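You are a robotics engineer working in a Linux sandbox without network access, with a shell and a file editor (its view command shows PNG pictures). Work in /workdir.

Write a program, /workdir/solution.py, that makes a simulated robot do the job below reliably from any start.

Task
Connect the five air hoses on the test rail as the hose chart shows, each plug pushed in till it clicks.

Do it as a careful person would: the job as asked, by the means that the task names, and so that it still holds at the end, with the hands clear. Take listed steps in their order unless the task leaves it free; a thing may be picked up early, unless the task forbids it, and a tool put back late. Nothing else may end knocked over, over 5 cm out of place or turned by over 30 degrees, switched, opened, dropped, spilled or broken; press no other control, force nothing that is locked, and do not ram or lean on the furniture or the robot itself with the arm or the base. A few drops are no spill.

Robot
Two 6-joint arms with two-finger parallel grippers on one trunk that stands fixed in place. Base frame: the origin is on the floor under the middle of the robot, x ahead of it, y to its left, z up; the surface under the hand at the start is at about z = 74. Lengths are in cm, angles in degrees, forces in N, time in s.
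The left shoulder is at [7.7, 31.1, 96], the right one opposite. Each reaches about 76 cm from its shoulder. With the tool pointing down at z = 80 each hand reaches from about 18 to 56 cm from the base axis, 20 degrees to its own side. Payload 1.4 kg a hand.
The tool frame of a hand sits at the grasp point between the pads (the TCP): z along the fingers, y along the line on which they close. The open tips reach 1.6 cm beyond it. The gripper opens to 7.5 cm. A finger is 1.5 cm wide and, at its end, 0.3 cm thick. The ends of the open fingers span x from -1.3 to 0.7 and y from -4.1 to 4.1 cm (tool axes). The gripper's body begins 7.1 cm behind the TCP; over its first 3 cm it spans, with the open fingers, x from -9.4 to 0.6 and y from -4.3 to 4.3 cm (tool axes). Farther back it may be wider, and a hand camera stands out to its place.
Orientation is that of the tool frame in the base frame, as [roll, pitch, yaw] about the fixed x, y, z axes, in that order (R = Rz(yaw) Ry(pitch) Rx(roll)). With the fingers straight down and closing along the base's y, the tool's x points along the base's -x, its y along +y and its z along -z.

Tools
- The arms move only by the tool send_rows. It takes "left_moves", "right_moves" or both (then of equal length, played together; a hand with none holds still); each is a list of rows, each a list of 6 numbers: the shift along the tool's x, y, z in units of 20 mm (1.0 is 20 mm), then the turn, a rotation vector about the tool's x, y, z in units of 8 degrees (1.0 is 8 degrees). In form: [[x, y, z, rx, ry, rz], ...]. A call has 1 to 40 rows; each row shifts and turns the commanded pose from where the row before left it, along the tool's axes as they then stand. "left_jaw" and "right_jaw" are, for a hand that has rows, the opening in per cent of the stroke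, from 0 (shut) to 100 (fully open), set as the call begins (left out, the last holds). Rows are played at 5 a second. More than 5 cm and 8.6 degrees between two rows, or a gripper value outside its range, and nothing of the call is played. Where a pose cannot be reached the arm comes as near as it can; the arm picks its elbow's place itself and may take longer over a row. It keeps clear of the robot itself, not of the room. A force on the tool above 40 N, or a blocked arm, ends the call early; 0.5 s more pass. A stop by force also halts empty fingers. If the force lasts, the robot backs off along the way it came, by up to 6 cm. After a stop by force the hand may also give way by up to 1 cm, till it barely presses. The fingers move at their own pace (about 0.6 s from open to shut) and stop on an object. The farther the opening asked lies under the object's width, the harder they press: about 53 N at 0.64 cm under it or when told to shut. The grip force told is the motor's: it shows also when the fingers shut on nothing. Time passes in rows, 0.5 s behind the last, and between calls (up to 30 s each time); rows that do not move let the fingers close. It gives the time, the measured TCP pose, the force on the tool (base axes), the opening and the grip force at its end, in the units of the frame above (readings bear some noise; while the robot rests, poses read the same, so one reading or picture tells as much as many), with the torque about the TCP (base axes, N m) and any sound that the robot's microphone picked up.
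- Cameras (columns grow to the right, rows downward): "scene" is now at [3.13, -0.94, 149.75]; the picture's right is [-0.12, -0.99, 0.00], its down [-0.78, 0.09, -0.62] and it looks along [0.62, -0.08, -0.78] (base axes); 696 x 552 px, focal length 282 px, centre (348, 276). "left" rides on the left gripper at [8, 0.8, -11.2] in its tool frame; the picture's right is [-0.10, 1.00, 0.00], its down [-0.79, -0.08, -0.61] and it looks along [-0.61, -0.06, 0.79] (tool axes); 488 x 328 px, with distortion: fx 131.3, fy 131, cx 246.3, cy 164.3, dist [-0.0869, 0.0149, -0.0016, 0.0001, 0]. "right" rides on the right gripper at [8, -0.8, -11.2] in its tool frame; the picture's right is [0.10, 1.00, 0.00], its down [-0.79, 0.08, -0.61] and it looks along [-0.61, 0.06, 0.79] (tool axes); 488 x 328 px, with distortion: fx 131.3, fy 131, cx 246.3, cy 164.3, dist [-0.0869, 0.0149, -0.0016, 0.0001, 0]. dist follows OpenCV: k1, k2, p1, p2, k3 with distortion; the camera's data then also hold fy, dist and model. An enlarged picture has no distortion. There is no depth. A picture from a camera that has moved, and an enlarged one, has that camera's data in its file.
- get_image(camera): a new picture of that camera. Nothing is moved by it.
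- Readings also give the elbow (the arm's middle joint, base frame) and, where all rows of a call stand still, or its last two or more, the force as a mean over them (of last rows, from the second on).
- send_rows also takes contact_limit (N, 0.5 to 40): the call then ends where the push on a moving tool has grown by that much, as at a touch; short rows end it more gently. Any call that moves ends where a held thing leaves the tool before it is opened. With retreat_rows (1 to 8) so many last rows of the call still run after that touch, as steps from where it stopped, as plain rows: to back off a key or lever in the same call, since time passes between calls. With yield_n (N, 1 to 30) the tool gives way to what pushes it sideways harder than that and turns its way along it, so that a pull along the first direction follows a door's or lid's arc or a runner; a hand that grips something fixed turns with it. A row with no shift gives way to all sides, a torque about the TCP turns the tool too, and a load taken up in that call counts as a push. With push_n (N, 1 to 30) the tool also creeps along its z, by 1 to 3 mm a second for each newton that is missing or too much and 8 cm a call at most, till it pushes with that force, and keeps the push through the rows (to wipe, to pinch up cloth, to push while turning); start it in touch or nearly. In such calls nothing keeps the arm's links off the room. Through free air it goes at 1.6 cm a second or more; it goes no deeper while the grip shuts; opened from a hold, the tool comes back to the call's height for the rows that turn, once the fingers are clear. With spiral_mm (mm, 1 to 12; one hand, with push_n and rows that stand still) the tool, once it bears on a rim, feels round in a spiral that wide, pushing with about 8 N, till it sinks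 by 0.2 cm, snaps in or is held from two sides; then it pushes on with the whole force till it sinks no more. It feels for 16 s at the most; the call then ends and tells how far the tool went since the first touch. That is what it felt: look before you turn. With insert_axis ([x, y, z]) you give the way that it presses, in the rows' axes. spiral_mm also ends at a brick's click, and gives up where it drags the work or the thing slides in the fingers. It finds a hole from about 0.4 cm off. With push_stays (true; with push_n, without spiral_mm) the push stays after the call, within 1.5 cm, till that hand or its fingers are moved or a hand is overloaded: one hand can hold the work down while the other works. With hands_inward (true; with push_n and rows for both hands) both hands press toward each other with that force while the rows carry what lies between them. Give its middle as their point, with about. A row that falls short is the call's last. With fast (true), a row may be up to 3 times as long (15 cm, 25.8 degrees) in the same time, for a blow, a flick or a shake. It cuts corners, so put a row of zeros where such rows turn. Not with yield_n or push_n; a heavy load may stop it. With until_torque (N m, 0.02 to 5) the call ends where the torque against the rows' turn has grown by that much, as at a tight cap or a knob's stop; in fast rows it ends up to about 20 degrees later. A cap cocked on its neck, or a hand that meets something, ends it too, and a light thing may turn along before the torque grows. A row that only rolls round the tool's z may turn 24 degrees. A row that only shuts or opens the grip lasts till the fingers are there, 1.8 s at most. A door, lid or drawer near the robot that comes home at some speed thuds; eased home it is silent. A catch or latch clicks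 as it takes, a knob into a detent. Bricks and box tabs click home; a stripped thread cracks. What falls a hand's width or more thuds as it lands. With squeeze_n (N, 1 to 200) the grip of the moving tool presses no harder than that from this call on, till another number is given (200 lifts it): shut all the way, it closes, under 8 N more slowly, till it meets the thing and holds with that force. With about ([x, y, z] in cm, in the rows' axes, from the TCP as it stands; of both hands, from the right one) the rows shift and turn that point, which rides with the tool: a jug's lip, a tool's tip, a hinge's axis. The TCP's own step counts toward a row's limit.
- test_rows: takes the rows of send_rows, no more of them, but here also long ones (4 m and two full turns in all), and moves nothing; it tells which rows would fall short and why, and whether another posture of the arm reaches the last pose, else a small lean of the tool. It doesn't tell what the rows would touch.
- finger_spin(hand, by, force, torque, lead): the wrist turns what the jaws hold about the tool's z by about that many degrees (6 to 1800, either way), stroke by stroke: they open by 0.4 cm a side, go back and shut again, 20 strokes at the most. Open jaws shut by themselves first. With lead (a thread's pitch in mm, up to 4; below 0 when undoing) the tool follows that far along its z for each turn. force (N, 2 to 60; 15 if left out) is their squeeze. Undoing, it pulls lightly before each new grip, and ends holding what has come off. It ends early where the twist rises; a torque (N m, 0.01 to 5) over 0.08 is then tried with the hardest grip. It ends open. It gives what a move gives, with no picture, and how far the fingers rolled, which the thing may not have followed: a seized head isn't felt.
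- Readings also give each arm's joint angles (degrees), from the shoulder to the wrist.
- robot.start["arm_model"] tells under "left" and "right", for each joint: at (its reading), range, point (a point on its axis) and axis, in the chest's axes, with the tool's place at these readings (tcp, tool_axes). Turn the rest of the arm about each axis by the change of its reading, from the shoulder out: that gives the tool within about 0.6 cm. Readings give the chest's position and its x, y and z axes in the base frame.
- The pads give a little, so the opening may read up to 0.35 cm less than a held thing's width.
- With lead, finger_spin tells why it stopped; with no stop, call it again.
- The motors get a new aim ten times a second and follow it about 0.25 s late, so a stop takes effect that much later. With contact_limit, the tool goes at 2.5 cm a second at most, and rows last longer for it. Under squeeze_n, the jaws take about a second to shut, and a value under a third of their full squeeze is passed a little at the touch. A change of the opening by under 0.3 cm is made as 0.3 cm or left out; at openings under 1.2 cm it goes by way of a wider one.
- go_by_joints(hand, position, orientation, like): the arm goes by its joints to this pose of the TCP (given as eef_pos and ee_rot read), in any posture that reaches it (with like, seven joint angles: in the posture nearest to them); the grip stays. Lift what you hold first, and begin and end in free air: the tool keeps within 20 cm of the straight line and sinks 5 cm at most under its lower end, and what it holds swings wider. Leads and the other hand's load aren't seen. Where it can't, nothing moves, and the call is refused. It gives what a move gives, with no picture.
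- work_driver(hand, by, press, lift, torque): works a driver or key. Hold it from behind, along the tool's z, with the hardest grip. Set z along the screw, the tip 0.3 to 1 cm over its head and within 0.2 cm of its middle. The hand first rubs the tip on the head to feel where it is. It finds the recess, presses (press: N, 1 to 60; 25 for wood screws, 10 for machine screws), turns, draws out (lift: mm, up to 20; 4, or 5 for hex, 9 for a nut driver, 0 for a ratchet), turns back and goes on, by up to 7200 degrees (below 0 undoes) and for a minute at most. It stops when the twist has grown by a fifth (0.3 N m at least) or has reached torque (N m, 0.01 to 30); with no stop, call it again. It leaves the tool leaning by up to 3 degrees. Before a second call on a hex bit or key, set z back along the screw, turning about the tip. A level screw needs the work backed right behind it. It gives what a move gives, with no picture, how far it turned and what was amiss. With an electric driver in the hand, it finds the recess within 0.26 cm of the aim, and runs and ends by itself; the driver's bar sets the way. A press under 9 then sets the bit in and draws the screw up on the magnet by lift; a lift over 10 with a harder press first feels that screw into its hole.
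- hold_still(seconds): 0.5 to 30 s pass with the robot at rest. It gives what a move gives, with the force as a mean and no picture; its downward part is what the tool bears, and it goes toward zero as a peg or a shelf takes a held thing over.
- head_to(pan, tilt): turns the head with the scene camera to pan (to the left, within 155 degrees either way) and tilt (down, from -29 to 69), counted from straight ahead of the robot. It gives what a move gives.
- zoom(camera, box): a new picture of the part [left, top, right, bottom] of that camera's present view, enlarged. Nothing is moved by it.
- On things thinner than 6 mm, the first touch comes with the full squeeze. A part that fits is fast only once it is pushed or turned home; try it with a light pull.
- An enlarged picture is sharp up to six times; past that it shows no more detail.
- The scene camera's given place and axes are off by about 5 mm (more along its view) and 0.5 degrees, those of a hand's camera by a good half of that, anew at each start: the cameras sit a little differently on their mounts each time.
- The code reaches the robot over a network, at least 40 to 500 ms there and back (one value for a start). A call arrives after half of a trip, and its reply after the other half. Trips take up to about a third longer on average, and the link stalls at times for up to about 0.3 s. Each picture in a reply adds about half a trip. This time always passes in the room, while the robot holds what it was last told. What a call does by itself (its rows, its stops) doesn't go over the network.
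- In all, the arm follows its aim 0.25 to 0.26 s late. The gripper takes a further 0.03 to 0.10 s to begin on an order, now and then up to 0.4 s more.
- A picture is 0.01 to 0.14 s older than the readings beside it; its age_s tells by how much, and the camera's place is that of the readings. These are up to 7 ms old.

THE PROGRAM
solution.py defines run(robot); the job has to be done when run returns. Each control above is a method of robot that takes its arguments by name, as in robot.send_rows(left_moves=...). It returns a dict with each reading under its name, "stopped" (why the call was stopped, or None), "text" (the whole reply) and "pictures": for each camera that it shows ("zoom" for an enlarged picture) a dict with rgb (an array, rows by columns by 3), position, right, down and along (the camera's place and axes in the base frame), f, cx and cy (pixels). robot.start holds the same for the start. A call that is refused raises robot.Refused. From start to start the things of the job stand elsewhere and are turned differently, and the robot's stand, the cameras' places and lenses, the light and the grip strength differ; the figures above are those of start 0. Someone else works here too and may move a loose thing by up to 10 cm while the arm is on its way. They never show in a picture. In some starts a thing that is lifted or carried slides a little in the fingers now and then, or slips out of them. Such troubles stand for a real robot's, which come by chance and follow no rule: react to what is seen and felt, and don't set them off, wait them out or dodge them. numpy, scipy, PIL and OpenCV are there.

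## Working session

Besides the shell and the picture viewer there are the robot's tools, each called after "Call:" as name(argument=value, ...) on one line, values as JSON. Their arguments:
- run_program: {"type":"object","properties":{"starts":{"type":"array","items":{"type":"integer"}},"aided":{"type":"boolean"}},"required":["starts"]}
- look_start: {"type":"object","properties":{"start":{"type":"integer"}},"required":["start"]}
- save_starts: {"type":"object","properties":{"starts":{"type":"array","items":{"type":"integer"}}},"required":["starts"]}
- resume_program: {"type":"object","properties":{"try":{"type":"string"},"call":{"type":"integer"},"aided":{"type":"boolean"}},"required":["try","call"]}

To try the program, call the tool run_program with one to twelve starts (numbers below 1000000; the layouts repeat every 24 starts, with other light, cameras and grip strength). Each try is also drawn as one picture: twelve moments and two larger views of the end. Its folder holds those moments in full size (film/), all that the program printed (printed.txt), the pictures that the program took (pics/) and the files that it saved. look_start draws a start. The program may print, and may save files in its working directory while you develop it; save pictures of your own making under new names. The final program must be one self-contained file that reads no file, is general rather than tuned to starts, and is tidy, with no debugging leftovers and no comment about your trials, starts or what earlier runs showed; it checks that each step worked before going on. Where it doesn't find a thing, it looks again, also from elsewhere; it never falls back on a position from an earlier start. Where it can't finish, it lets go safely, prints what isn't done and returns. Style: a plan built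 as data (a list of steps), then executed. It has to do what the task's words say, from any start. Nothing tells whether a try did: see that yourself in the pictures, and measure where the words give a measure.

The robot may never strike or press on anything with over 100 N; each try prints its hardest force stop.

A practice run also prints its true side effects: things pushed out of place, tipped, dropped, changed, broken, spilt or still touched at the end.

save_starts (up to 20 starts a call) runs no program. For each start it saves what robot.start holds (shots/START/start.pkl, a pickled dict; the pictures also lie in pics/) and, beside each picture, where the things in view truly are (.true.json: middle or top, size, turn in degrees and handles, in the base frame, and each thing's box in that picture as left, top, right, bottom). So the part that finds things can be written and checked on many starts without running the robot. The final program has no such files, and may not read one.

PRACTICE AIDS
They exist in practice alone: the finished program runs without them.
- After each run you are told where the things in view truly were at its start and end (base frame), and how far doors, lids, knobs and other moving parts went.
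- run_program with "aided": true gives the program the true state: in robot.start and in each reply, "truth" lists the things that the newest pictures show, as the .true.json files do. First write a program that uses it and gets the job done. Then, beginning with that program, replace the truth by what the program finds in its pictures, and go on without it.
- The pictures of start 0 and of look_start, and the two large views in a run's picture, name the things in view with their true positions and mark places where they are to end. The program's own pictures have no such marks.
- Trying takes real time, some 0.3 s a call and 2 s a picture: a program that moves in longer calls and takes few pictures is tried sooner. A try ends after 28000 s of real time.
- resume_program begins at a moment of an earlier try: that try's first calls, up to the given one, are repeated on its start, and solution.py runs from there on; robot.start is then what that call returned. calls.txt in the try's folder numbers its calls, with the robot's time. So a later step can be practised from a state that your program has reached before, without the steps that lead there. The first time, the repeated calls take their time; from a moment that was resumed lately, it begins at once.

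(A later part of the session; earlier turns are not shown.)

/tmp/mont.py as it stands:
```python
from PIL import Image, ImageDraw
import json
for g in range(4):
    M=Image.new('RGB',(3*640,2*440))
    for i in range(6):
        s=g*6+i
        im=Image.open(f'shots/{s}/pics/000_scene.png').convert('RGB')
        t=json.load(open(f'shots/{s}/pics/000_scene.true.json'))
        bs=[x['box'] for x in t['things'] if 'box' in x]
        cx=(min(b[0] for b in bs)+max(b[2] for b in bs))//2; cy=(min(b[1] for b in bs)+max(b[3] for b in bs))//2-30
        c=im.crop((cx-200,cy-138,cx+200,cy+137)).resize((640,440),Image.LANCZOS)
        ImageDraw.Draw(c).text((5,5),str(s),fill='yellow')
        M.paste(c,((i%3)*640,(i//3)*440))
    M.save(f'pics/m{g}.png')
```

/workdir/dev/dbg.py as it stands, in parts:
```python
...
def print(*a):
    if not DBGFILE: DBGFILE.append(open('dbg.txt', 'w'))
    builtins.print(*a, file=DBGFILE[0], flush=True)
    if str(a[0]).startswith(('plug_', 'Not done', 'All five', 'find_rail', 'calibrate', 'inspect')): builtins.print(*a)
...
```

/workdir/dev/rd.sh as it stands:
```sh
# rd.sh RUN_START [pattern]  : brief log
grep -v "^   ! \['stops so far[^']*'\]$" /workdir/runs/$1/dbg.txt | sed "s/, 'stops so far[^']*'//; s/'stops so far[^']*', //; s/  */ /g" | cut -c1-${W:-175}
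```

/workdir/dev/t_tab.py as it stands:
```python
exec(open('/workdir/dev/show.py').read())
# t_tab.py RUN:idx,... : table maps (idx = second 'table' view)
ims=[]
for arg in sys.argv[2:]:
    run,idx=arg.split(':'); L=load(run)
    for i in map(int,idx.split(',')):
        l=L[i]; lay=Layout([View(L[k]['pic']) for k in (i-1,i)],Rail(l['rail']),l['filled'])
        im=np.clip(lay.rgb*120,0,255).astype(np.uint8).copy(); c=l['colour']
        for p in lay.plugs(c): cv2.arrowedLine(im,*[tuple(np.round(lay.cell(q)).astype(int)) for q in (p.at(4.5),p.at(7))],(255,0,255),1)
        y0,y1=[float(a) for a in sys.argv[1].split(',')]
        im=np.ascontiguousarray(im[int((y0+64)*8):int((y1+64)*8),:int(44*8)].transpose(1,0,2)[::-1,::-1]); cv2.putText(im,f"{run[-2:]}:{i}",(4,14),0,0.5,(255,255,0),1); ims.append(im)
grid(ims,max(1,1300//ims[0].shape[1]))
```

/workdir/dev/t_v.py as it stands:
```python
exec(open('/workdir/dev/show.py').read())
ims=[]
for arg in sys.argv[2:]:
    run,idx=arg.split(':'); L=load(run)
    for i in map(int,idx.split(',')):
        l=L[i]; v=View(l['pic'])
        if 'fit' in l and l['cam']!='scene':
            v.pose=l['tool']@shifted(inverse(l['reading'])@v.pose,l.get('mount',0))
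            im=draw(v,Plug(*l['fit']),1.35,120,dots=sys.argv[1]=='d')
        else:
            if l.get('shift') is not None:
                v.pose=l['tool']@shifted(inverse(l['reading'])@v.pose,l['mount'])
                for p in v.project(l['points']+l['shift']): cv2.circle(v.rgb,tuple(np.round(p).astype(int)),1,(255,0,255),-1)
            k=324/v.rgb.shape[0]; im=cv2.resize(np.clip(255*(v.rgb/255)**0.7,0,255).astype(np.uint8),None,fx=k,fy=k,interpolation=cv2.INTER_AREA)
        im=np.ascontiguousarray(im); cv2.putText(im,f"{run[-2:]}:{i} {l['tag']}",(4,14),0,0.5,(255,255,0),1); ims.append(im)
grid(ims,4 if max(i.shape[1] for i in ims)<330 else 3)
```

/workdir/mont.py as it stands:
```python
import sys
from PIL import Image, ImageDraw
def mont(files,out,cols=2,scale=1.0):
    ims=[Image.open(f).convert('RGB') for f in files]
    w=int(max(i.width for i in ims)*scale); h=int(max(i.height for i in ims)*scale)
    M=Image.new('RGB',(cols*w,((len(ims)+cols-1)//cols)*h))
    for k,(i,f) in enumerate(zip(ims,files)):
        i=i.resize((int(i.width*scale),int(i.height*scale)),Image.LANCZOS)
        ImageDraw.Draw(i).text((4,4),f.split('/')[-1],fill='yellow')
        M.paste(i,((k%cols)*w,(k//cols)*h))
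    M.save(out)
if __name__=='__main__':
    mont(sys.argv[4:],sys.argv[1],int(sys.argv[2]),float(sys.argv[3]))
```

```bash
cd /workdir; python dev/t_tab.py -24,8 036_start62:48,93,96 036_start68:114,117; cp pics/a.png pics/b.png; python dev/t_v.py d 036_start62:49,50,51,52; python mont.py pics/c.png 1 1 pics/b.png pics/a.png;  W=185 bash dev/rd.sh 036_start62 | grep -A7 "FOUND white" | head -17 | grep -v " tip "
```

```text
c87 [31] FOUND white [] 20 spots t=179
c87 TRANSFER right hose at [ 64.6 -43.9 76.3] hd 19 tilt 40 open 3.6 cost 2.3 -> at [37. -4.5 76.3] hd 7 tilt 40 open 3.6 cost 1.1 trail [ 1. 11.96] | ['[58.4, -30.9, 74.8] 108 90', '[6
 [32] hose score 0.88 shift [ 0.2 -0.2 0. ]
 closed 0.44 miss [0.16 0.07 0.12] [-5.1, 1.1, 4.0]
c104 [34] FOUND white ['[34.12 7.97 75.57] 90 90 s1 free', '[40.55 9.66 75.57] 112 90 s-1 free'] 19 spots t=226
c104 TRANSFER right hose at [34.4 3.7 76.4] hd 89 tilt 30 open 3.6 cost 1.7 -> at [ 44.5 -37.5 76.4] hd -67 tilt 30 open 3.6 cost 2.0 trail [ 4.03 11.3 ] | ['[40.8, 9.8, 74.9] 103 83']
 [35] hose score 0.69 shift [ 0. -0.2 0.4]
 closed 0.36 miss [-0.01 -0.19 0.28] [-2.2, -2.0, 5.5]
c121 [37] FOUND white ['[ 41.98 -46.35 75.57] -45 90 s-1 free', '[ 47.61 -42.22 75.57] -83 90 s1 free'] 20 spots t=274
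c121 TAKE white right plug at [ 40.8 -45.2 76.3] hd -45 tilt 40 open 3.6 cost 0.3 | ['[47.8, -41.6, 75.1] -68 67', '[42.3, -45.9, 74.9] -49 85']
 [38] lying white q0.92 d[-0.3 -0.05 -0.06] [ 41.69 -46.21 75.46] -49 87 | [42.3, -45.9, 74.9] -49 85
 [39] lying white q0.76 d[ 0.05 -0.04 -0.03] [ 41.69 -46.27 75.42] -49 86 | [42.3, -45.9, 74.9] -49 85
 closed 1.52 miss [-0.26 -0.02 0.02] [-1.0, 0.0, 3.0]
 [40] held q0.78 sc0.52 r45/45 d[ 0.07 0.04 -0.02] s0.59 a0.73 t43 [ 41.1 -46.02 79.47] -49 85 | [41.6, -45.6, 78.9] -50 84
 [41] held q0.71 sc0.29 r45/24 d[-0.09 -0.03 -0.02] s0.68 a0.74 t43 [ 44.77 -20.93 80.85] 0 90 | [45.2, -20.4, 80.3] 0 89
--
```

View /workdir/pics/c.png

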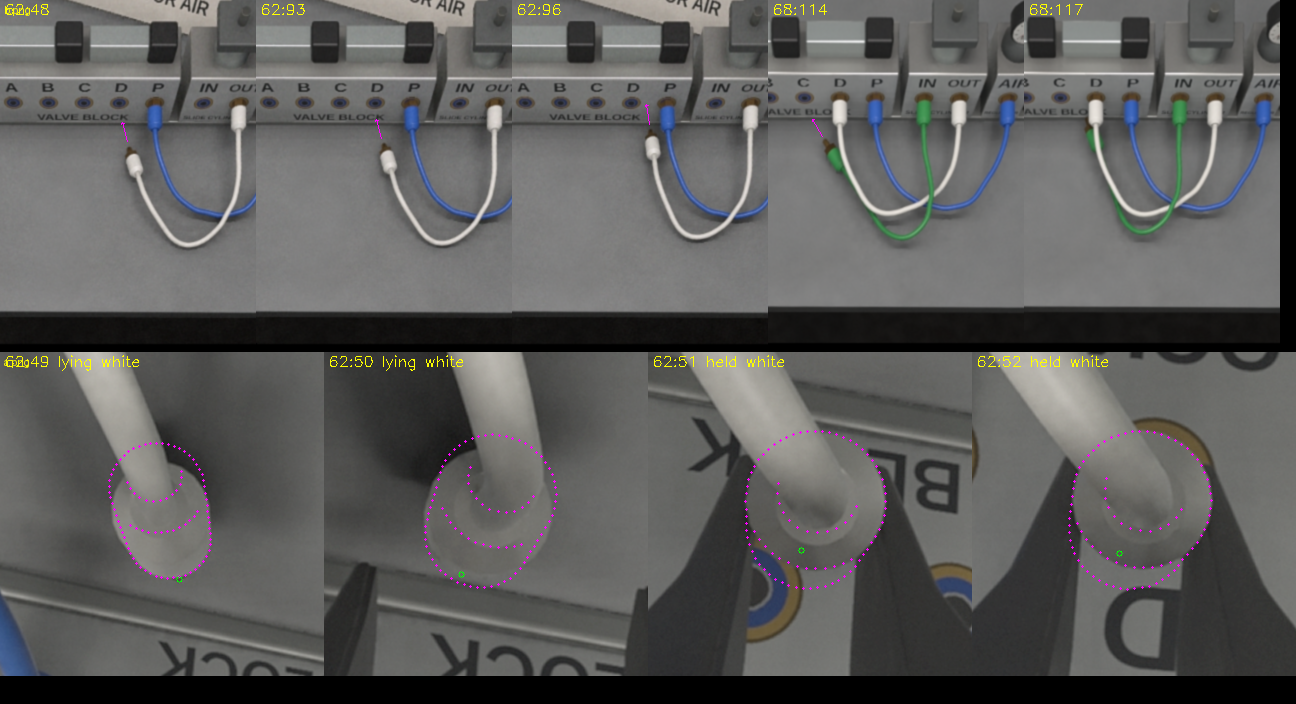

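```bash
cd /workdir; cat > dev/t_kink.py <<'E'
import re,glob,sys,numpy as np
np.set_printoptions(precision=1,suppress=True)
def wrap(d): return (d+180)%360-180
def truth(l): return [([float(x) for x in m[:3]],float(m[3]),float(m[4])) for m in re.findall(r"'\[(\S+), (\S+), (\S+)\] (\S+) (\d+)'",l)]
def found(l): return [([float(x) for x in m[0].split()],float(m[1]),90) for m in re.findall(r"'\[([^\]]+)\] (\S+) 90 s",l)]
def shape(P):
    if len(P)<2: return None
    a,b=P; d=np.subtract(b[0],a[0])[:2]; h=np.radians(a[1]+wrap(b[1]-a[1])/2); side=np.array([-np.sin(h),np.cos(h)])@d
    return abs(side), wrap(b[1]-a[1])*np.sign(side), abs(np.array([np.cos(h),np.sin(h)])@d)
for d in sorted(glob.glob('/workdir/runs/03[4-9]_*/dbg.txt')+glob.glob('/workdir/runs/04*_*/dbg.txt')):
    if len(sys.argv)>1 and not any(a in d for a in sys.argv[1:]): continue
    L=[l for l in open(d) if re.search('FOUND|TRANSFER|TAKE|closed',l)]
    for i,l in enumerate(L):
        m=re.search(r'TRANSFER (\w)\w+ (\w+) at \[([^\]]+)\] hd (\S+) tilt (\d+) open (\S+) cost \S+ -> at \[([^\]]+)\] hd (\S+)',l)
        if not m or i+3>=len(L) or 'closed 0.0 ' in L[i+1]: continue
        col=L[i-1].split()[3]; B=truth(l) if len(truth(l))==2 else found(L[i-1])
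        if any(p[0][2]>78 for p in truth(l)) or col not in L[i+2]: continue
        A=truth(L[i+3]) if len(truth(L[i+3]))==2 else found(L[i+2])
        at=np.array([float(x) for x in m.group(3).split()]); dist=sorted(np.linalg.norm((at-p[0])[:2]) for p in B)
        tilts=[int(p[2]) for p in truth(L[i+3])]; sa=shape(A)
        nxt=[x for x in L[i+3:] if 'TAKE '+col in x and any(p[0][2]>78 for p in truth(x))]
        land=''
        if nxt and 'TAKE' in L[i+3]:
            T=sorted(truth(nxt[0]),key=lambda p:p[0][2])
            if len(T)==2: land='x%.1f d%.1f h%.0f t%.0f'%(T[0][0][0],abs(T[0][0][1]-T[1][0][1]),abs(T[0][1]),T[0][2])
        print(d.split('/')[-2][-2:],col[0],m.group(2)[0],'d',*['%.0f'%x for x in dist],'t'+m.group(5),'o'+m.group(6),'sw%.0f'%wrap(float(m.group(8))-float(m.group(4))),'->',sa and 'w%.1f a%.0f s%.1f'%sa,*tilts,land)
E
python dev/t_kink.py > /tmp/k.txt; wc -l /tmp/k.txt; grep " p d" /tmp/k.txt | cut -d' ' -f1,2,9- | paste - - | column -t -s$'\t' | head -20; echo; grep " h d" /tmp/k.txt | cut -d' ' -f1,2,5- | sort -k3,3n | paste - - | column -t -s$'\t'
```

```text
46 /tmp/k.txt
bash: column: command not found
bash: column: command not found
```

```bash
cd /workdir; ls; ls dev; wc -l dev/{geo,rail,plug,layout,arm,hand,plan,job,main,dbg,exp20}.py; cat /tmp/k.txt | head -60
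```

```text
dev
mont.py
pics
runs
shots
solution.py
start0
an1.py
an2.py
an3.py
an4.py
an5.py
arm.py
b.sh
base.py
data.py
dbg.py
exp1.py
exp10.py
exp11.py
exp12.py
exp2.py
exp20.py
exp21.py
exp22.py
exp3.py
exp4.py
exp5.py
exp6.py
exp7.py
exp8.py
exp9.py
geo.py
grips.sh
hand.py
hand_v1.py
job.py
job_v1.py
layout.py
main.py
mk.sh
plan.py
plan_v1.py
plug.py
plug_old.py
plug_v2.py
plug_v3.py
plug_v4.py
rail.py
rd.sh
show.py
t_029.py
t_aff.py
t_aim.py
t_air.py
t_ch.py
t_col.py
t_crop.py
t_depth.py
t_entry.py
t_fing.py
t_free.py
t_held.py
t_ins.py
t_kink.py
t_lay.py
t_lock.py
t_lying.py
t_m.py
t_maps.py
t_none.py
t_p2.py
t_pitch.py
t_plan.py
t_plug.py
t_rail.py
t_raw.py
t_reach.py
t_ring.py
t_shape.py
t_tab.py
t_touch.py
t_v.py
t_warp.py
t_why.py
  133 dev/geo.py
  198 dev/rail.py
  195 dev/plug.py
  168 dev/layout.py
  158 dev/arm.py
  226 dev/hand.py
  171 dev/plan.py
  306 dev/job.py
   41 dev/main.py
  122 dev/dbg.py
   16 dev/exp20.py
 1734 total
26 y h d 13 15 t40 o3.6 sw84 -> w15.1 a35 s0.8 90 107 x41.8 d13.7 h41 t90
27 g h d 13 14 t40 o3.6 sw96 -> w6.9 a-19 s0.2 81 90 x42.7 d12.3 h26 t71
27 y h d 11 14 t47 o5.2 sw72 -> w9.2 a8 s0.6 90 90 x42.5 d12.3 h38 t90
33 g p d 2 7 t15 o4.0 sw-155 -> w11.7 a22 s0.7 90 90 x41.4 d12.6 h45 t90
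33 y h d 14 14 t40 o3.6 sw72 -> w8.5 a-8 s0.2 90 90 x41.3 d13.2 h34 t90
39 g p d 2 8 t0 o4.0 sw168 -> w11.6 a21 s0.5 90 90 x41.5 d13.6 h46 t90
39 y h d 13 15 t40 o4.4 sw84 -> w7.2 a-3 s0.1 90 90 x41.2 d13.0 h45 t90
46 g h d 10 t40 o3.6 sw108 -> w6.4 a-7 s0.6 90 
46 g p d 1 7 t30 o4.0 sw12 -> w6.3 a-7 s1.0 90 
46 g p d 2 7 t40 o4.0 sw12 -> w11.3 a31 s2.2 90 x40.7 d9.5 h30 t72
46 y h d 14 15 t40 o3.6 sw72 -> w8.1 a-2 s0.5 90 88 x42.3 d12.5 h34 t87
49 y h d 13 14 t40 o3.6 sw84 -> w8.3 a-0 s0.0 90 x41.8 d13.1 h39 t90
48 g h d 14 15 t40 o3.6 sw96 -> w7.4 a-14 s0.2 91 90 x42.0 d13.1 h33 t90
48 y h d 14 15 t40 o3.6 sw84 -> w7.5 a-14 s0.4 93 93 x42.2 d13.4 h35 t90
52 y h d 12 14 t40 o3.6 sw72 -> w8.1 a2 s0.3 90 90 x40.4 d13.5 h49 t90
53 g h d 13 14 t30 o3.6 sw96 -> w7.7 a-0 s0.5 90 90 x40.3 d13.2 h49 t90
53 y h d 13 15 t40 o3.6 sw60 -> w6.5 a-5 s0.1 90 90 x41.7 d12.9 h44 t89
54 r p d 2 8 t30 o4.8 sw144 -> w12.9 a31 s1.3 90 75 x40.8 d12.6 h44 t77
54 g h d 12 14 t30 o3.6 sw84 -> w6.9 a-4 s0.5 90 90 x40.6 d13.5 h51 t87
54 y h d 13 14 t40 o3.6 sw72 -> w8.5 a3 s0.2 90 90 x41.0 d13.4 h46 t90
55 g h d 13 14 t15 o3.6 sw96 -> w11.4 a17 s1.0 90 90 x39.8 d14.5 h55 t88
55 y h d 14 14 t40 o3.6 sw72 -> w8.6 a-3 s0.5 90 90 x40.9 d13.8 h42 t90
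56 g h d 13 13 t40 o3.6 sw84 -> w6.7 a-4 s0.1 90 90 x41.3 d12.9 h46 t90
56 y h d 13 14 t40 o3.6 sw72 -> w6.5 a-6 s0.4 90 90 x40.8 d13.2 h47 t90
59 g h d 14 15 t40 o3.6 sw120 -> w7.3 a-7 s0.0 91 90 x41.4 d13.1 h41 t90
59 y h d 14 t40 o3.6 sw84 -> w9.0 a-8 s0.6 90 x41.7 d14.3 h41 t90
60 g h d 13 14 t0 o3.6 sw168 -> w9.1 a7 s0.6 90 90 x40.0 d13.4 h52 t89
60 y h d 14 14 t40 o3.6 sw84 -> w7.8 a-7 s0.8 92 92 x41.8 d13.1 h38 t90
48 g h d 15 15 t40 o3.6 sw96 -> w8.5 a-1 s0.1 90 90 x40.6 d13.4 h46 t90
48 y h d 14 15 t40 o3.6 sw96 -> w8.0 a-3 s0.6 90 90 x43.0 d12.2 h32 t90
61 g p d 2 7 t0 o4.0 sw168 -> w11.2 a19 s0.6 90 90 x40.9 d12.8 h47 t90
61 y h d 14 14 t40 o3.6 sw96 -> w7.6 a-2 s0.4 90 90 x42.6 d12.2 h37 t90
62 g h d 9 12 t0 o3.6 sw-168 -> w6.9 a-3 s0.8 90 90 x41.3 d12.9 h44 t90
62 y h d 13 14 t40 o3.6 sw84 -> w8.1 a-9 s0.4 90 91 x42.5 d12.9 h31 t90
64 g h d 14 15 t30 o3.6 sw96 -> w8.9 a5 s0.3 90 90 x40.6 d14.2 h51 t89
64 y h d 12 14 t47 o4.4 sw96 -> w7.9 a-1 s0.5 90 90 x43.0 d12.2 h33 t90
65 y h d 13 13 t40 o3.6 sw72 -> w8.1 a-5 s0.3 90 92 x42.6 d12.4 h33 t90
66 y h d 14 14 t40 o3.6 sw72 -> w6.8 a-5 s0.5 90 90 x42.6 d12.4 h38 t90
67 g p d 1 7 t30 o4.0 sw144 -> w11.4 a20 s0.7 90 90 x41.0 d12.9 h46 t90
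67 y h d 13 14 t40 o3.6 sw60 -> w8.5 a-0 s0.1 90 90 x42.3 d13.0 h37 t90
68 g h d 4 t40 o5.2 sw120 -> w3.5 a53 s0.3 89 
68 g h d 11 12 t15 o3.6 sw0 -> w3.4 a53 s0.2 90 
68 g h d 9 9 t15 o3.6 sw-24 -> w2.8 a45 s0.2 83 
68 g h d 12 13 t0 o3.6 sw-36 -> w5.3 a-8 s0.7 90 
69 y h d 14 t40 o3.6 sw96 -> w8.1 a-7 s0.9 90 x41.7 d13.0 h36 t90
71 y h d 14 14 t40 o3.6 sw72 -> w7.1 a-14 s0.4 90 90 x42.9 d12.5 h29 t90
```

```bash
cd /workdir; cat dev/job.py dev/main.py
```

```text
SAFE_HEIGHT = 20.0
TABLE_Z = 74.0
HEAD_POSES = [(0, 55), (-18, 50), (18, 50)]
AIMS = np.array([(0.0, 0.0), (0.0, 0.0), (0.0, 0.15), (0.0, -0.2), (0.22, 0.0), (-0.22, 0.0)])
PUSHES = (19.0, 24.0, 29.0)


def has_entered(place):
    """Whether a pin's tip at this place (beside, in front of and above a port) is in the port."""
    return place[1] < -0.08 and np.hypot(place[0], place[2]) < 0.35


class Job:
    """The steps of the job. Each one looks first, checks what it did and raises Trouble where that failed."""

    def __init__(self, robot):
        self.link = Link(robot)
        self.hands = [Hand(self.link, name) for name in ("left", "right")]
        self.table_z = TABLE_Z
        self.rail = self.scene = self.head = None
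        self.filled, self.failures = {}, 0

    # Looking

    def clear_view(self, head=HEAD_POSES[0]):
        for hand in self.hands:
            self.park(hand)
        if head != self.head:
            self.link.call("head_to", pan=head[0], tilt=head[1])
            self.head, self.scene = head, self.link.picture("scene")

    def scene_view(self, points):
        """An enlarged view of the head's camera that shows these places."""
        pixels = self.scene.project(points).reshape(-1, 2)
        middle, half = (pixels.max(0) + pixels.min(0)) / 2, np.maximum(np.ptp(pixels, axis=0) / 2, self.scene.size / 12.0)
        return self.link.zoom("scene", np.r_[np.maximum(middle - half, 0), np.minimum(middle + half, self.scene.size)])

    def face_views(self, rail):
        return [self.scene_view(rail.point(u)) for u in (6.0, 21.3, 36.6)]

    def find_rail(self):
        for head in HEAD_POSES:
            self.clear_view(head)
            rail = Rail.find(self.scene_view([[44, 36, TABLE_Z + 4], [44, -36, TABLE_Z + 4], [64, 0, TABLE_Z + 4]]), TABLE_Z)
            rail = rail and rail.refined(self.face_views(rail))
            if rail:
                self.rail, self.table_z = rail, rail.table_z
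                return
        raise Trouble("the rail is not to be seen")

    def calibrate(self, name):
        """Lets a hand look at its own fingers and at the rail's print, to learn where it truly is."""
        hand = next(hand for hand in self.hands if hand.name == name)
        for shift in (0.0, 7.0, -7.0, 14.0):
            hand.move(shifted(parked(hand), [0.0, shift * hand.side, 0.0]), pace=4.0, jaw=100, rest=2)
            if hand.see_fingers():
                break
        for offset in (12.0, 16.0, 8.0):
            u = PORT_U[-1] / 2 - offset * hand.side
            pose = frame(tool_axes(self.rail.heading, GRIP_TILT - 10), self.rail.point(u, 7.0, 7.0))
            hand.travel(hand.joints_for(shifted(pose, 9.0 * UP), NEUTRAL)[0], pace=4.5)
            hand.move(pose, pace=3.0)
            if hand.see_rail(self.rail, self.rail.point(u), 2.0):
                hand.calibrated = True
                return self.park(hand)
        raise Trouble(f"the {name} hand does not make out the rail")

    def find_hose(self, colour):
        for head in HEAD_POSES:
            self.clear_view(head)
            halves = [[[x, y * side, self.table_z] for x, y in ((21, -3), (21, 52), (85, -3))] for side in (1, -1)]
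            layout = Layout([self.scene_view(half) for half in halves], self.rail, self.filled)
            planner = Planner(layout, self.hands, colour, 0.6 * self.failures)
            if planner.plugs or planner.spots:
                return planner
        raise Trouble(f"the {colour} hose is not to be seen")

    def is_touched(self, colour):
        with suppress(Trouble):
            planner = self.find_hose(colour)
            return planner.layout.read(planner.others, planner.points).min() < 1.6
        return False

    def inspect(self):
        """Looks whether the plugs are still in their ports."""
        self.clear_view()
        empty = {u for _, u, _ in self.rail.open_ports(self.face_views(self.rail))}
        self.filled = {port: colour for port, colour in self.filled.items() if PORTS[port] not in empty}

    # Moving hoses

    def park(self, hand):
        way_out, hand.way_out = hand.way_out, []
        if way_out:
            hand.play_joints(way_out[max(hand.nearest(way_out), 1):], pace=3.0)
        pose = hand.true_pose()
        if np.linalg.norm(difference(parked(hand), pose)[:3]) > 4.0:
            rise = self.table_z + SAFE_HEIGHT - pose[2, 3]
            if rise > 2.0:
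                hand.move(shifted(pose, rise * UP), pace=4.0)
            hand.travel(hand.joints_for(parked(hand), NEUTRAL)[0], pace=4.5)

    def approach(self, grasp, stage):
        """Brings the open hand down to this stage of the grasp's ascent."""
        hand = grasp.hand
        hand.travel(grasp.ascent[-1], pace=4.5, jaw=100.0 * grasp.opening / STROKE)
        hand.way_out = grasp.ascent
        hand.play_joints(grasp.ascent[stage:][::-1], pace=3.0)

    def grip(self, grasp, colour, aside=np.zeros(3)):
        """Takes a plug for pushing it in, and measures how it sits in the fingers.

        The hand comes and goes this far aside, so that it does not catch the loop of another hose above the plug.
        """
        hand = grasp.hand
        self.approach(grasp, 2)
        hand.move(*(shifted(grasp.pose, aside + rise * UP) for rise in RISES[2:0:-1]))
        plug = hand.see_plug(colour, grasp.plug, 2.4, [1.5, 1.5, 1.0, 10.0, 7.0])
        hand.hover(grip_pose(plug.eased()), 2.1, aside)
        try:
            plug = hand.see_plug(colour, plug, 0.8, [0.7, 0.7, 0.5, 4.0, 4.0])
        except Trouble:
            plug = hand.see_plug(colour, plug, 2.4, [1.5, 1.5, 0.6, 10.0, 7.0])
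            hand.hover(grip_pose(plug.eased()), 2.1)
        pose = grip_pose(plug.eased())
        hand.set_down(pose, 0.35, 0.33)
        hand.take(plug)
        hand.carry(hand.path_through(shifted(pose, UP), shifted(pose, aside + UP), shifted(pose, aside + 5.0 * UP)), pace=1.5)
        hand.see_held(colour, 0.9, 4.0)
        hand.way_out = []

    def transfer(self, planner, pair):
        """Pinches a hose and lays it down elsewhere."""
        if pair is None:
            raise Trouble("there is no way to take the hose")
        grasp, placing = pair
        hand = grasp.hand
        self.approach(grasp, 2)
        pose = shifted(grasp.pose, hand.see_hose(planner.colour, planner.points, grasp.pose[:3, 3]))
        hand.hover(pose, 3.0)
        hand.set_down(pose, 0.5 if grasp.plug else 1.1, 1.0)
        hand.close_on(PLUG_WIDTH if grasp.plug else HOSE_WIDTH)
        hand.carry(hand.path_through(shifted(pose, 3.0 * UP)) + grasp.ascent[2:], pace=2.0)
        hand.sag = np.zeros(6)
        hand.carry(hand.route(hand.joints, placing.ascent[-1]), pace=2.5, rest=2)
        hand.way_out = placing.ascent
        hand.carry(placing.ascent[-2:0:-1], pace=1.5)
        with suppress(Stopped):
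            hand.move(shifted(placing.pose, 1.2 * UP), pace=1.0)
        slipped = hand.read("opening") < HOSE_WIDTH[0]
        hand.let_go(placing.opening)
        hand.move(shifted(placing.pose, 6.0 * UP), pace=2.0)
        hand.way_out = placing.ascent[3:]
        if slipped:
            raise Trouble("the hose slipped out")

    def hands_for(self, port):
        home = grip_pose(Plug(self.rail.point(PORTS[port], 1.0), self.rail.pose[:3, 0]))
        return [hand for hand in self.hands if hand.reaches(home) is not None and hand.strain(home[:3, 3], self.rail.heading) < 2.4]

    # Plugging in

    def loops_round(self, port):
        """How many connected hoses have one end to each side of a port."""
        left, right = ({colour for other, colour in self.filled.items() if side * (PORTS[other] - PORTS[port]) > 0} for side in (-1, 1))
        return len(left & right)

    def last_crossing(self, first, second):
        """How far from the first port the last other hose is plugged in, on the way to the second."""
        low, high = sorted((PORTS[first], PORTS[second]))
        return max((abs(PORTS[port] - PORTS[first]) for port in self.filled if low < PORTS[port] < high), default=0.0)

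    def plug_first(self, colour, *ports):
        """Plugs in one end of a loose hose, so that its other end comes to lie in the open, clear of the other hoses' loops."""
        if any(port in self.filled for port in ports):
            return
        port, second = sorted(ports, key=self.loops_round, reverse=True)
        hands, u = self.hands_for(port), PORTS[port]
        side = np.sign(PORTS[second] - u)
        crossing = self.last_crossing(port, second)
        over, past = u + side * max(crossing - 0.5, 6.0), u - side * np.clip(7.5 - crossing, 0.0, 1.7)
        for moves in range(4):
            planner = self.find_hose(colour)
            wanted = [plug for plug in planner.plugs if planner.side_of(plug) == side]
            grips = planner.grips(list(filter(planner.lies_free, wanted)), hands, 0.3)
            if grips and (moves or self.failures < 2):
                break
            self.transfer(planner, planner.transfer(wanted, hands) or planner.transfer(wanted, self.hands))
        else:
            raise Trouble("the plug does not come to lie within reach")
        hand = grips[0].hand
        self.grip(grips[0], colour)
        hand.carry(grips[0].ascent[2:], pace=2.0)
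        above = hand.joints_for(self.at_port(hand, over, 3.0, RISES[-1] - PORT_HEIGHT), NEUTRAL)[0]
        hand.carry(hand.route(hand.joints, above), pace=2.5, rest=2)
        hand.carry(hand.path_through(*(self.at_port(hand, over, 3.0, v) for v in (18.0, 14.0, 10.0, 6.0)),
                                     self.at_port(hand, past, 2.5, 3.0)), pace=1.5)
        self.insert(hand, colour, port)

    def plug_second(self, colour, *ports):
        """Plugs in the free end of a hose whose other end is in its port."""
        if sum(port in self.filled for port in ports) != 1:
            return
        port, first = sorted(ports, key=lambda port: port in self.filled)
        hands, u = self.hands_for(port), PORTS[port]
        side = np.sign(u - PORTS[first])
        onward = -side * self.rail.pose[:3, 1]
        for moves in range(3):
            planner = self.find_hose(colour)
            grips = planner.grips(planner.plugs, hands, -1.0)
            if grips and (moves or self.failures < 2):
                break
            goals = [Plug(self.rail.point(u, out, BODY_RADIUS - PORT_HEIGHT), level(self.rail.heading - side * swing))
                     for out, swing in product((11.0, 13.0), (30.0, 0.0, 55.0))]
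            self.transfer(planner, planner.freeing(goals, hands) or planner.tugging(5.0 * onward))
        else:
            raise Trouble("the free plug does not come to lie within reach")
        hand, gone = grips[0].hand, (grips[0].pose[:3, 3] - self.rail.point(PORTS[first])) @ onward
        self.grip(grips[0], colour, np.clip(self.last_crossing(first, port) + 4.5 - gone, 0.0, 4.0) * onward)
        hand.carry(hand.path_through(shifted(hand.true_pose(), 3.0 * UP), self.at_port(hand, u, 3.0, 4.0)), pace=2.0)
        self.insert(hand, colour, port)

    def at_port(self, hand, u, out, v=0.0):
        """The tool's pose at which the held plug points into the rail, with its tip at this place."""
        return hand.pose_with_tip(frame(self.rail.pose[:3, :3], self.rail.point(u, out, v)))

    def tip_place(self, hand, colour, u, reach=0.3, swing=2.0):
        """Where the held plug's tip is seen: beside the port, out in front of it and above it."""
        hand.see_held(colour, reach, swing)
        if not (hand.see_rail(self.rail, self.rail.point(u, 0.0, 0.5), 3.0) or hand.see_rail(self.rail, self.rail.point(u), 2.0)):
            raise Trouble("the hand does not make out the rail")
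        return self.rail.coordinates(apply(hand.true_pose(), hand.held.tip)) - [u, 0.0, 0.0]

    def push(self, hand, u, depth, v, force, angle):
        with suppress(Stopped):
            hand.rock_in(self.at_port(hand, u, -depth, v), self.rail.pose[:3, 0], force, angle)

    def enter(self, hand, colour, u, beside, above):
        """Steers the pin to this spot of the port's mouth. Tells where it is after a light push."""
        for out, v in ((1.6, 2.1), (2.4, 3.4)):
            hand.settle(self.at_port(hand, u, out, v), 0.9)
            self.tip_place(hand, colour, u, 1.2, 5.0)
            if hand.holds_well():
                break
        else:
            raise Trouble("the plug sits badly in the fingers")
        for _ in range(4):
            hand.settle(self.at_port(hand, u + beside, 0.65, above), 0.7)
            place = self.tip_place(hand, colour, u)
            if np.hypot(place[0] - beside, place[2] - above) < 0.14:
                break
        hand.settle(self.at_port(hand, u + beside, -0.2, above), 0.0)
        self.push(hand, u + beside, 0.3, above, 5.0, 2.0)
        return self.tip_place(hand, colour, u)

    def press_home(self, hand, colour, u):
        """Pushes ever harder until the plug clicks, or else draws it out again. Tells whether it clicked."""
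        clicks = self.link.clicks
        for force in PUSHES:
            self.push(hand, u, 0.8, 0.0, force, 6.0)
            if self.link.clicks > clicks:
                return True
            if self.tip_place(hand, colour, u, 0.6, 5.0)[1] > -0.08:
                return False
        self.push(hand, u, 0.8, 0.0, -14.0, 4.0)
        return False

    def insert(self, hand, colour, port):
        u, jams, stray = PORTS[port], 0, np.array([0.0, -0.08])
        hand.trail += hand.path_through(self.at_port(hand, u, 2.2))
        for aim in AIMS:
            place = self.enter(hand, colour, u, *(aim - stray))
            if not has_entered(place):
                stray = np.clip(stray + 0.6 * np.clip(place[::2] - aim + [0.0, 0.1], -0.3, 0.3), -0.35, 0.35)
            elif self.press_home(hand, colour, u):
                self.filled[port] = colour
                return self.withdraw(hand)
            hand.move(self.at_port(hand, u, 2.2))
            jams += has_entered(place)
            if jams == 2:
                raise Trouble("the plug does not click")
        raise Trouble("the pin does not find the port")

    def withdraw(self, hand):
        hand.trail = []
        hand.play_joints([hand.joints], pace=1.5)
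        hand.let_go(2.7)
        hand.move(shifted(hand.true_pose(), 4.0 * UP - 1.5 * self.rail.pose[:3, 0]), pace=1.5)

    def recover(self):
        """Lays back what a hand still holds, and takes the hands out of the way."""
        for hand in self.hands:
            with suppress(Trouble):
                if hand.trail and hand.read("opening") > HOSE_WIDTH[0]:
                    hand.carry_back()
            with suppress(Trouble):
                hand.let_go(FINGER_OPENING)
            try:
                self.park(hand)
            except Trouble:
                with suppress(Trouble):
                    hand.play([shifted(hand.aim, 8.0 * UP)])
                with suppress(Trouble):
                    hand.jump(parked(hand))


TRIES, ROUNDS = 4, 3
CHART = {"red": ("UP", "A"), "yellow": ("DOWN", "B"), "green": ("IN", "C"), "white": ("OUT", "D"), "blue": ("AIR", "P")}
PREPARATION = [(Job.find_rail,), (Job.calibrate, "left"), (Job.calibrate, "right")]


def plan_for(job):
    """The steps of one round.

    The red hose changes hands on the table and goes early, while there is room. It waits where its loop would
    take that room from the green hose, or where another hose lies on it.
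    """
    order = ["blue", "white", "green", "yellow"]
    order.insert(3 if len(job.hands_for(CHART["green"][0])) < 2 else 2 if job.is_touched("red") else 1, "red")
    return [(action, colour, *CHART[colour]) for colour in order for action in (Job.plug_first, Job.plug_second)] + [(Job.inspect,)]


def attempt(job, step):
    """Runs one step, with a few tries. Tells whether it worked."""
    action, *arguments = step
    for job.failures in range(TRIES):
        try:
            action(job, *arguments)
            return True
        except Trouble as trouble:
            print(f"{' '.join([action.__name__, *arguments])}: {trouble}")
            job.recover()
    return False


def run(robot):
    job = Job(robot)
    if all(attempt(job, step) for step in PREPARATION):
        for _ in range(ROUNDS):
            for step in plan_for(job):
                attempt(job, step)
            if len(job.filled) == len(PORTS):
                break
    missing = [f"{colour} in {port}" for colour, ports in CHART.items() for port in ports if port not in job.filled]
    print("Not done: " + ", ".join(missing) if missing else "All five hoses are connected.")
```

```bash
cd /workdir; cat dev/plan.py
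```

```text
PARKED = np.array([26.0, 46.0, 102.0])
RISES = np.array([0.0, 4.0, 8.0, 13.0, 19.0, 27.0])
GLIDE = np.array([0.0, 0.42, 0.66, 0.88, 1.0, 1.0])
FINGER_OPENING = 3.6
HOSE_SPAN = 7.6
SKEWS, TILTS = (0.0, -22.0, 22.0, -45.0, 45.0, -60.0, 60.0), (0.0, 15.0, 30.0, 40.0, 44.0, 47.0)

Grasp = namedtuple("Grasp", "hand pose ascent cost opening plug")


def parked(hand):
    return frame(tool_axes(0.0, 0.0), PARKED * [1, hand.side, 1])


def grip_pose(plug):
    """The pose of the tool that holds a plug for pushing it in."""
    axes = axes_along(plug.axis)
    return frame(axes @ tool_axes(0.0, GRIP_TILT), plug.at(GRIP_ALONG) + GRIP_ABOVE * axes[:, 2])


def pinch_pose(place, heading, tilt):
    """The pose of the tool whose fingertips stand on the table to both sides of this place."""
    axes = tool_axes(heading, tilt)
    return frame(axes, place - axes @ FINGERTIP)


class Planner:
    """Chooses how to take one hose and where to lay it down, from one look at the table.

    whim is the size of a random cost, by which a repeated try comes to choose differently.
    """

    def __init__(self, layout, hands, colour, whim):
        self.layout, self.hands, self.colour, self.whim = layout, hands, colour, whim
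        self.plugs = layout.plugs(colour)
        self.spots = [spot for spot in layout.hose(colour) if all(np.linalg.norm(spot[0] - plug.middle) > 1.9 for plug in self.plugs)]
        self.others = layout.to_others(colour)
        self.points = np.array([place for place, _ in self.spots] + [plug.at(s) for plug in self.plugs for s in (0.5, 2.0)])

    def side_of(self, plug):
        """1 where the hose bends to the right behind the plug, else -1."""
        local = apply(inverse(plug.pose), self.points)
        return -1.0 if local[local[:, 0] < -3.0, 1].sum() > 0 else 1.0

    def lies_free(self, plug):
        """Whether the hose's other end keeps to its own side, clear of this plug."""
        along, beside, _ = apply(inverse(plug.pose), self.points).T
        crowded = ((np.abs(along - 1.0) < 2.6) & (np.abs(np.abs(beside) - 1.85) < 0.75)).any()
        return not crowded and all(-self.side_of(plug) * apply(inverse(plug.pose), other.middle)[1] > 2.6
                                   for other in self.plugs if other is not plug)

    def way_up(self, hand, pose, drifts, margin):
        """Joint angles from a pose up to the carrying height, drifting aside so far, that keep a margin from rail and chart."""
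        path = [NEUTRAL]
        for rise, drift in zip(RISES, drifts):
            joints = hand.reaches(shifted(pose, rise * UP + drift), path[-1], 0.18 * max(rise - 4.0, 0.0))
            if joints is None or self.layout.clearance(*hand.balls(joints)) < margin:
                return None
            path.append(joints)
        way = hand.route(path[-1], hand.joints_for(parked(hand), NEUTRAL)[0])
        return path[1:] if all(self.layout.clearance(*hand.balls(joints)) > margin for joints in way) else None

    def ascent(self, hand, pose, margin):
        """The straightest way up from a pose, or None."""
        drifts = np.outer(np.maximum(RISES - 4.0, 0.0), level(heading_of(hand.pivots[0] - pose[:3, 3])))
        leans = (0.0, 0.3, 0.6, -0.3) if hand.reaches(pose) is not None else ()
        return next(filter(None, (self.way_up(hand, pose, lean * drifts, margin) for lean in leans)), None)

    def finger_room(self, pose, opening):
        """How far the open fingers at this pose are from the other hoses."""
        marks = [[x, y, FINGERTIP[2] + min(x, 0.0)] for x in (-1.2, 0.5) for y in np.linspace(-0.55, 0.55, 7) * opening]
        return float(self.layout.read(self.others, apply(pose, marks)).min())

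    def grips(self, plugs, hands, room):
        """The grips by which these hands could push these plugs in and that leave the fingers this room, the easiest first."""
        grasps = []
        for hand, plug in product(hands, plugs):
            pose = grip_pose(plug)
            ascent = self.ascent(hand, pose, 0.4) if self.finger_room(pose, FINGER_OPENING) > room else None
            if ascent:
                grasps.append(Grasp(hand, pose, ascent, hand.strain(plug.middle, plug.heading), FINGER_OPENING, plug))
        return sorted(grasps, key=lambda grasp: grasp.cost)

    def pinches(self, spots, plugs, room=0.3):
        """The easiest pinches of the hose at these spots or of these plugs, one for each hand, part and heading."""
        parts = [(*spot, None) for spot in spots] + [(plug.middle, plug.heading, plug) for plug in plugs]
        options, grasps = [], {}
        for hand, (place, along, plug), skew, back, tilt in product(self.hands, parts, SKEWS, (0.0, 180.0), TILTS):
            heading = wrap(along + skew + back)
            opening = np.interp(abs(skew), [0.0, 45.0, 60.0], [FINGER_OPENING, 5.2, 7.0]) + 0.4 * bool(plug)
            strain = hand.strain(place, heading, tilt)
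            if strain > 4.0 or plug and abs(skew) > 30.0:
                continue
            pose = pinch_pose(np.r_[place[:2], self.layout.rail.table_z], heading, tilt)
            tips = apply(pose, FINGERTIP + np.outer([-0.54, 0.54], [0.0, opening, 0.0]))
            spare = self.finger_room(pose, opening)
            gap = float(self.layout.clearance(apply(pose, HAND_BALLS[:, :3]), HAND_BALLS[:, 3]))
            if spare > room and gap > 0.8 and np.linalg.norm((tips[:, None] - self.points)[..., :2], axis=-1).min() > 1.2:
                cost = 0.5 * strain + 1.0 / (spare + 0.2) + 4.0 / gap + (skew / 35.0) ** 2 + max(tilt - 40.0, 0.0) / 10.0
                options.append((cost + self.whim * np.random.rand(), gap, hand, pose, opening, plug, round(heading / 25.0)))
        for cost, gap, hand, pose, opening, plug, sector in sorted(options, key=lambda option: option[0])[:600]:
            kind = (hand, plug, sector)
            ascent = None if kind in grasps else self.ascent(hand, pose, min(0.7 * gap, 2.5))
            if ascent:
                grasps[kind] = Grasp(hand, pose, ascent, cost, opening, plug)
        return list(grasps.values())

    def trailing(self, grasp):
        """From the pinch to where the hose's free ends should touch down, so that they come to lie behind it, side by side."""
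        if grasp.plug:
            return grasp.plug.pose[:3, :3] @ [3.0, -0.7 * HOSE_SPAN * self.side_of(grasp.plug), 0.0]
        ends = [plug.tip for plug in self.plugs] or self.points
        way = (np.mean(ends, 0) - grasp.pose[:3, 3]) * [1, 1, 0]
        return unit(way) * np.clip(np.linalg.norm(way) + 3.0, 12.0, 18.0)

    def placing(self, grasp, plug, hands, budget):
        """Where to lay the pinched hose down, so that one of these hands can grip this plug of it. None if it costs too much."""
        layout, held, trailing = self.layout, grasp.pose[:3, 3], self.trailing(grasp)
        heading, tilt = heading_of(grasp.pose[:3, 1]) - 90.0, np.degrees(np.arccos(-grasp.pose[2, 2]))
        shape = np.vstack([self.points - held, np.outer((1.3, 2.2) if grasp.plug else (0.8, 1.0), trailing)])
        balls = np.vstack([apply(pose, HAND_BALLS[:, :3]) for pose in (grasp.pose, grip_pose(plug))]) - held
        xs, ys = np.meshgrid(np.arange(28.0, 56.0, 1.5), np.arange(-48.0, 49.0, 1.5))
        goals, options = np.column_stack([xs.ravel(), ys.ravel(), np.full(xs.size, held[2])]), {}
        for swing in np.arange(-180.0, 180.0, 12.0):
            spin = turn(np.radians(swing) * UP)
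            points = goals[:, None] + shape @ spin.T
            places, pointing = goals + spin @ (plug.middle - held), plug.heading + swing
            room = np.minimum(layout.read(layout.gaps[0], points), layout.read(layout.to_edge, points) - 2.5).min(1)
            apart = layout.read(self.others, points[:, :-2]).min(1)
            gap = layout.clearance(goals[:, None] + balls @ spin.T, np.tile(HAND_BALLS[:, 3], 2))
            strain = np.maximum(*(grasp.hand.strain(at, heading + swing, tilt) for at in (goals, goals + spin @ trailing)))
            cost = (0.5 * strain + 1.2 * np.min([hand.strain(places, pointing) for hand in hands], 0) + 1.5 / np.maximum(gap, 1.0)
                    + (np.maximum(6.0 - room, 0) / 2.5) ** 2 + (np.maximum(4.5 - apart, 0) / 2.0) ** 2)
            for i in sorted(np.flatnonzero((cost < budget) & (room > 1.5) & (gap > 1.0) & (strain < 3.2)), key=cost.take):
                options.setdefault((swing, *goals[i] // 4.5), (cost[i], frame(spin, goals[i] - spin @ held)))
        for cost, move in sorted(options.values(), key=lambda option: option[0])[:200]:
            ascent = self.way_up(grasp.hand, move @ grasp.pose, np.outer(GLIDE, move[:3, :3] @ trailing), 1.0)
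            if ascent and self.grips([plug.carried(move)], hands, -1.0):
                return grasp._replace(pose=move @ grasp.pose, ascent=ascent, cost=cost)
        return None

    def transfer(self, plugs, hands):
        """The best pair of a pinch and a placing that brings one of these plugs to one of these hands, or None."""
        grasps = [grasp._replace(cost=grasp.cost + (grasp.plug not in plugs)) for grasp in self.pinches(self.spots, self.plugs)]
        best, budget = None, 25.0
        for grasp in sorted(grasps, key=lambda grasp: grasp.cost)[:16]:
            stand_in = Plug(grasp.pose[:3, 3], self.trailing(grasp))
            placing = self.placing(grasp, (plugs + self.plugs + [stand_in])[0], hands, budget - grasp.cost)
            if placing:
                best, budget = (grasp, placing), grasp.cost + placing.cost
        return best

    def freeing(self, goals, hands):
        """A pair of a pinch and a low placing that lays the hose's free plug like one of these goals, or None."""
        for goal, grasp in product(goals, self.pinches([], self.plugs[:1], -1.0)):
            pose = goal.pose @ inverse(grasp.plug.pose) @ grasp.pose
            ascent = self.ascent(grasp.hand, pose, 0.5)
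            if ascent and self.grips([goal], hands, -1.0):
                return grasp._replace(ascent=grasp.ascent[:3]), grasp._replace(pose=pose, ascent=ascent[:3])
        return None

    def tugging(self, shift):
        """A pair of a pinch and a low placing that draws the hose's free part out this way, or None."""
        spots = sorted(self.spots, key=lambda spot: -spot[0] @ shift)[:8]
        for grasp in sorted(self.pinches(spots, []), key=lambda grasp: grasp.cost):
            ascent = self.ascent(grasp.hand, shifted(grasp.pose, shift), 0.5)
            if ascent:
                return grasp._replace(ascent=grasp.ascent[:3]), grasp._replace(pose=shifted(grasp.pose, shift), ascent=ascent[:3])
        return None
```

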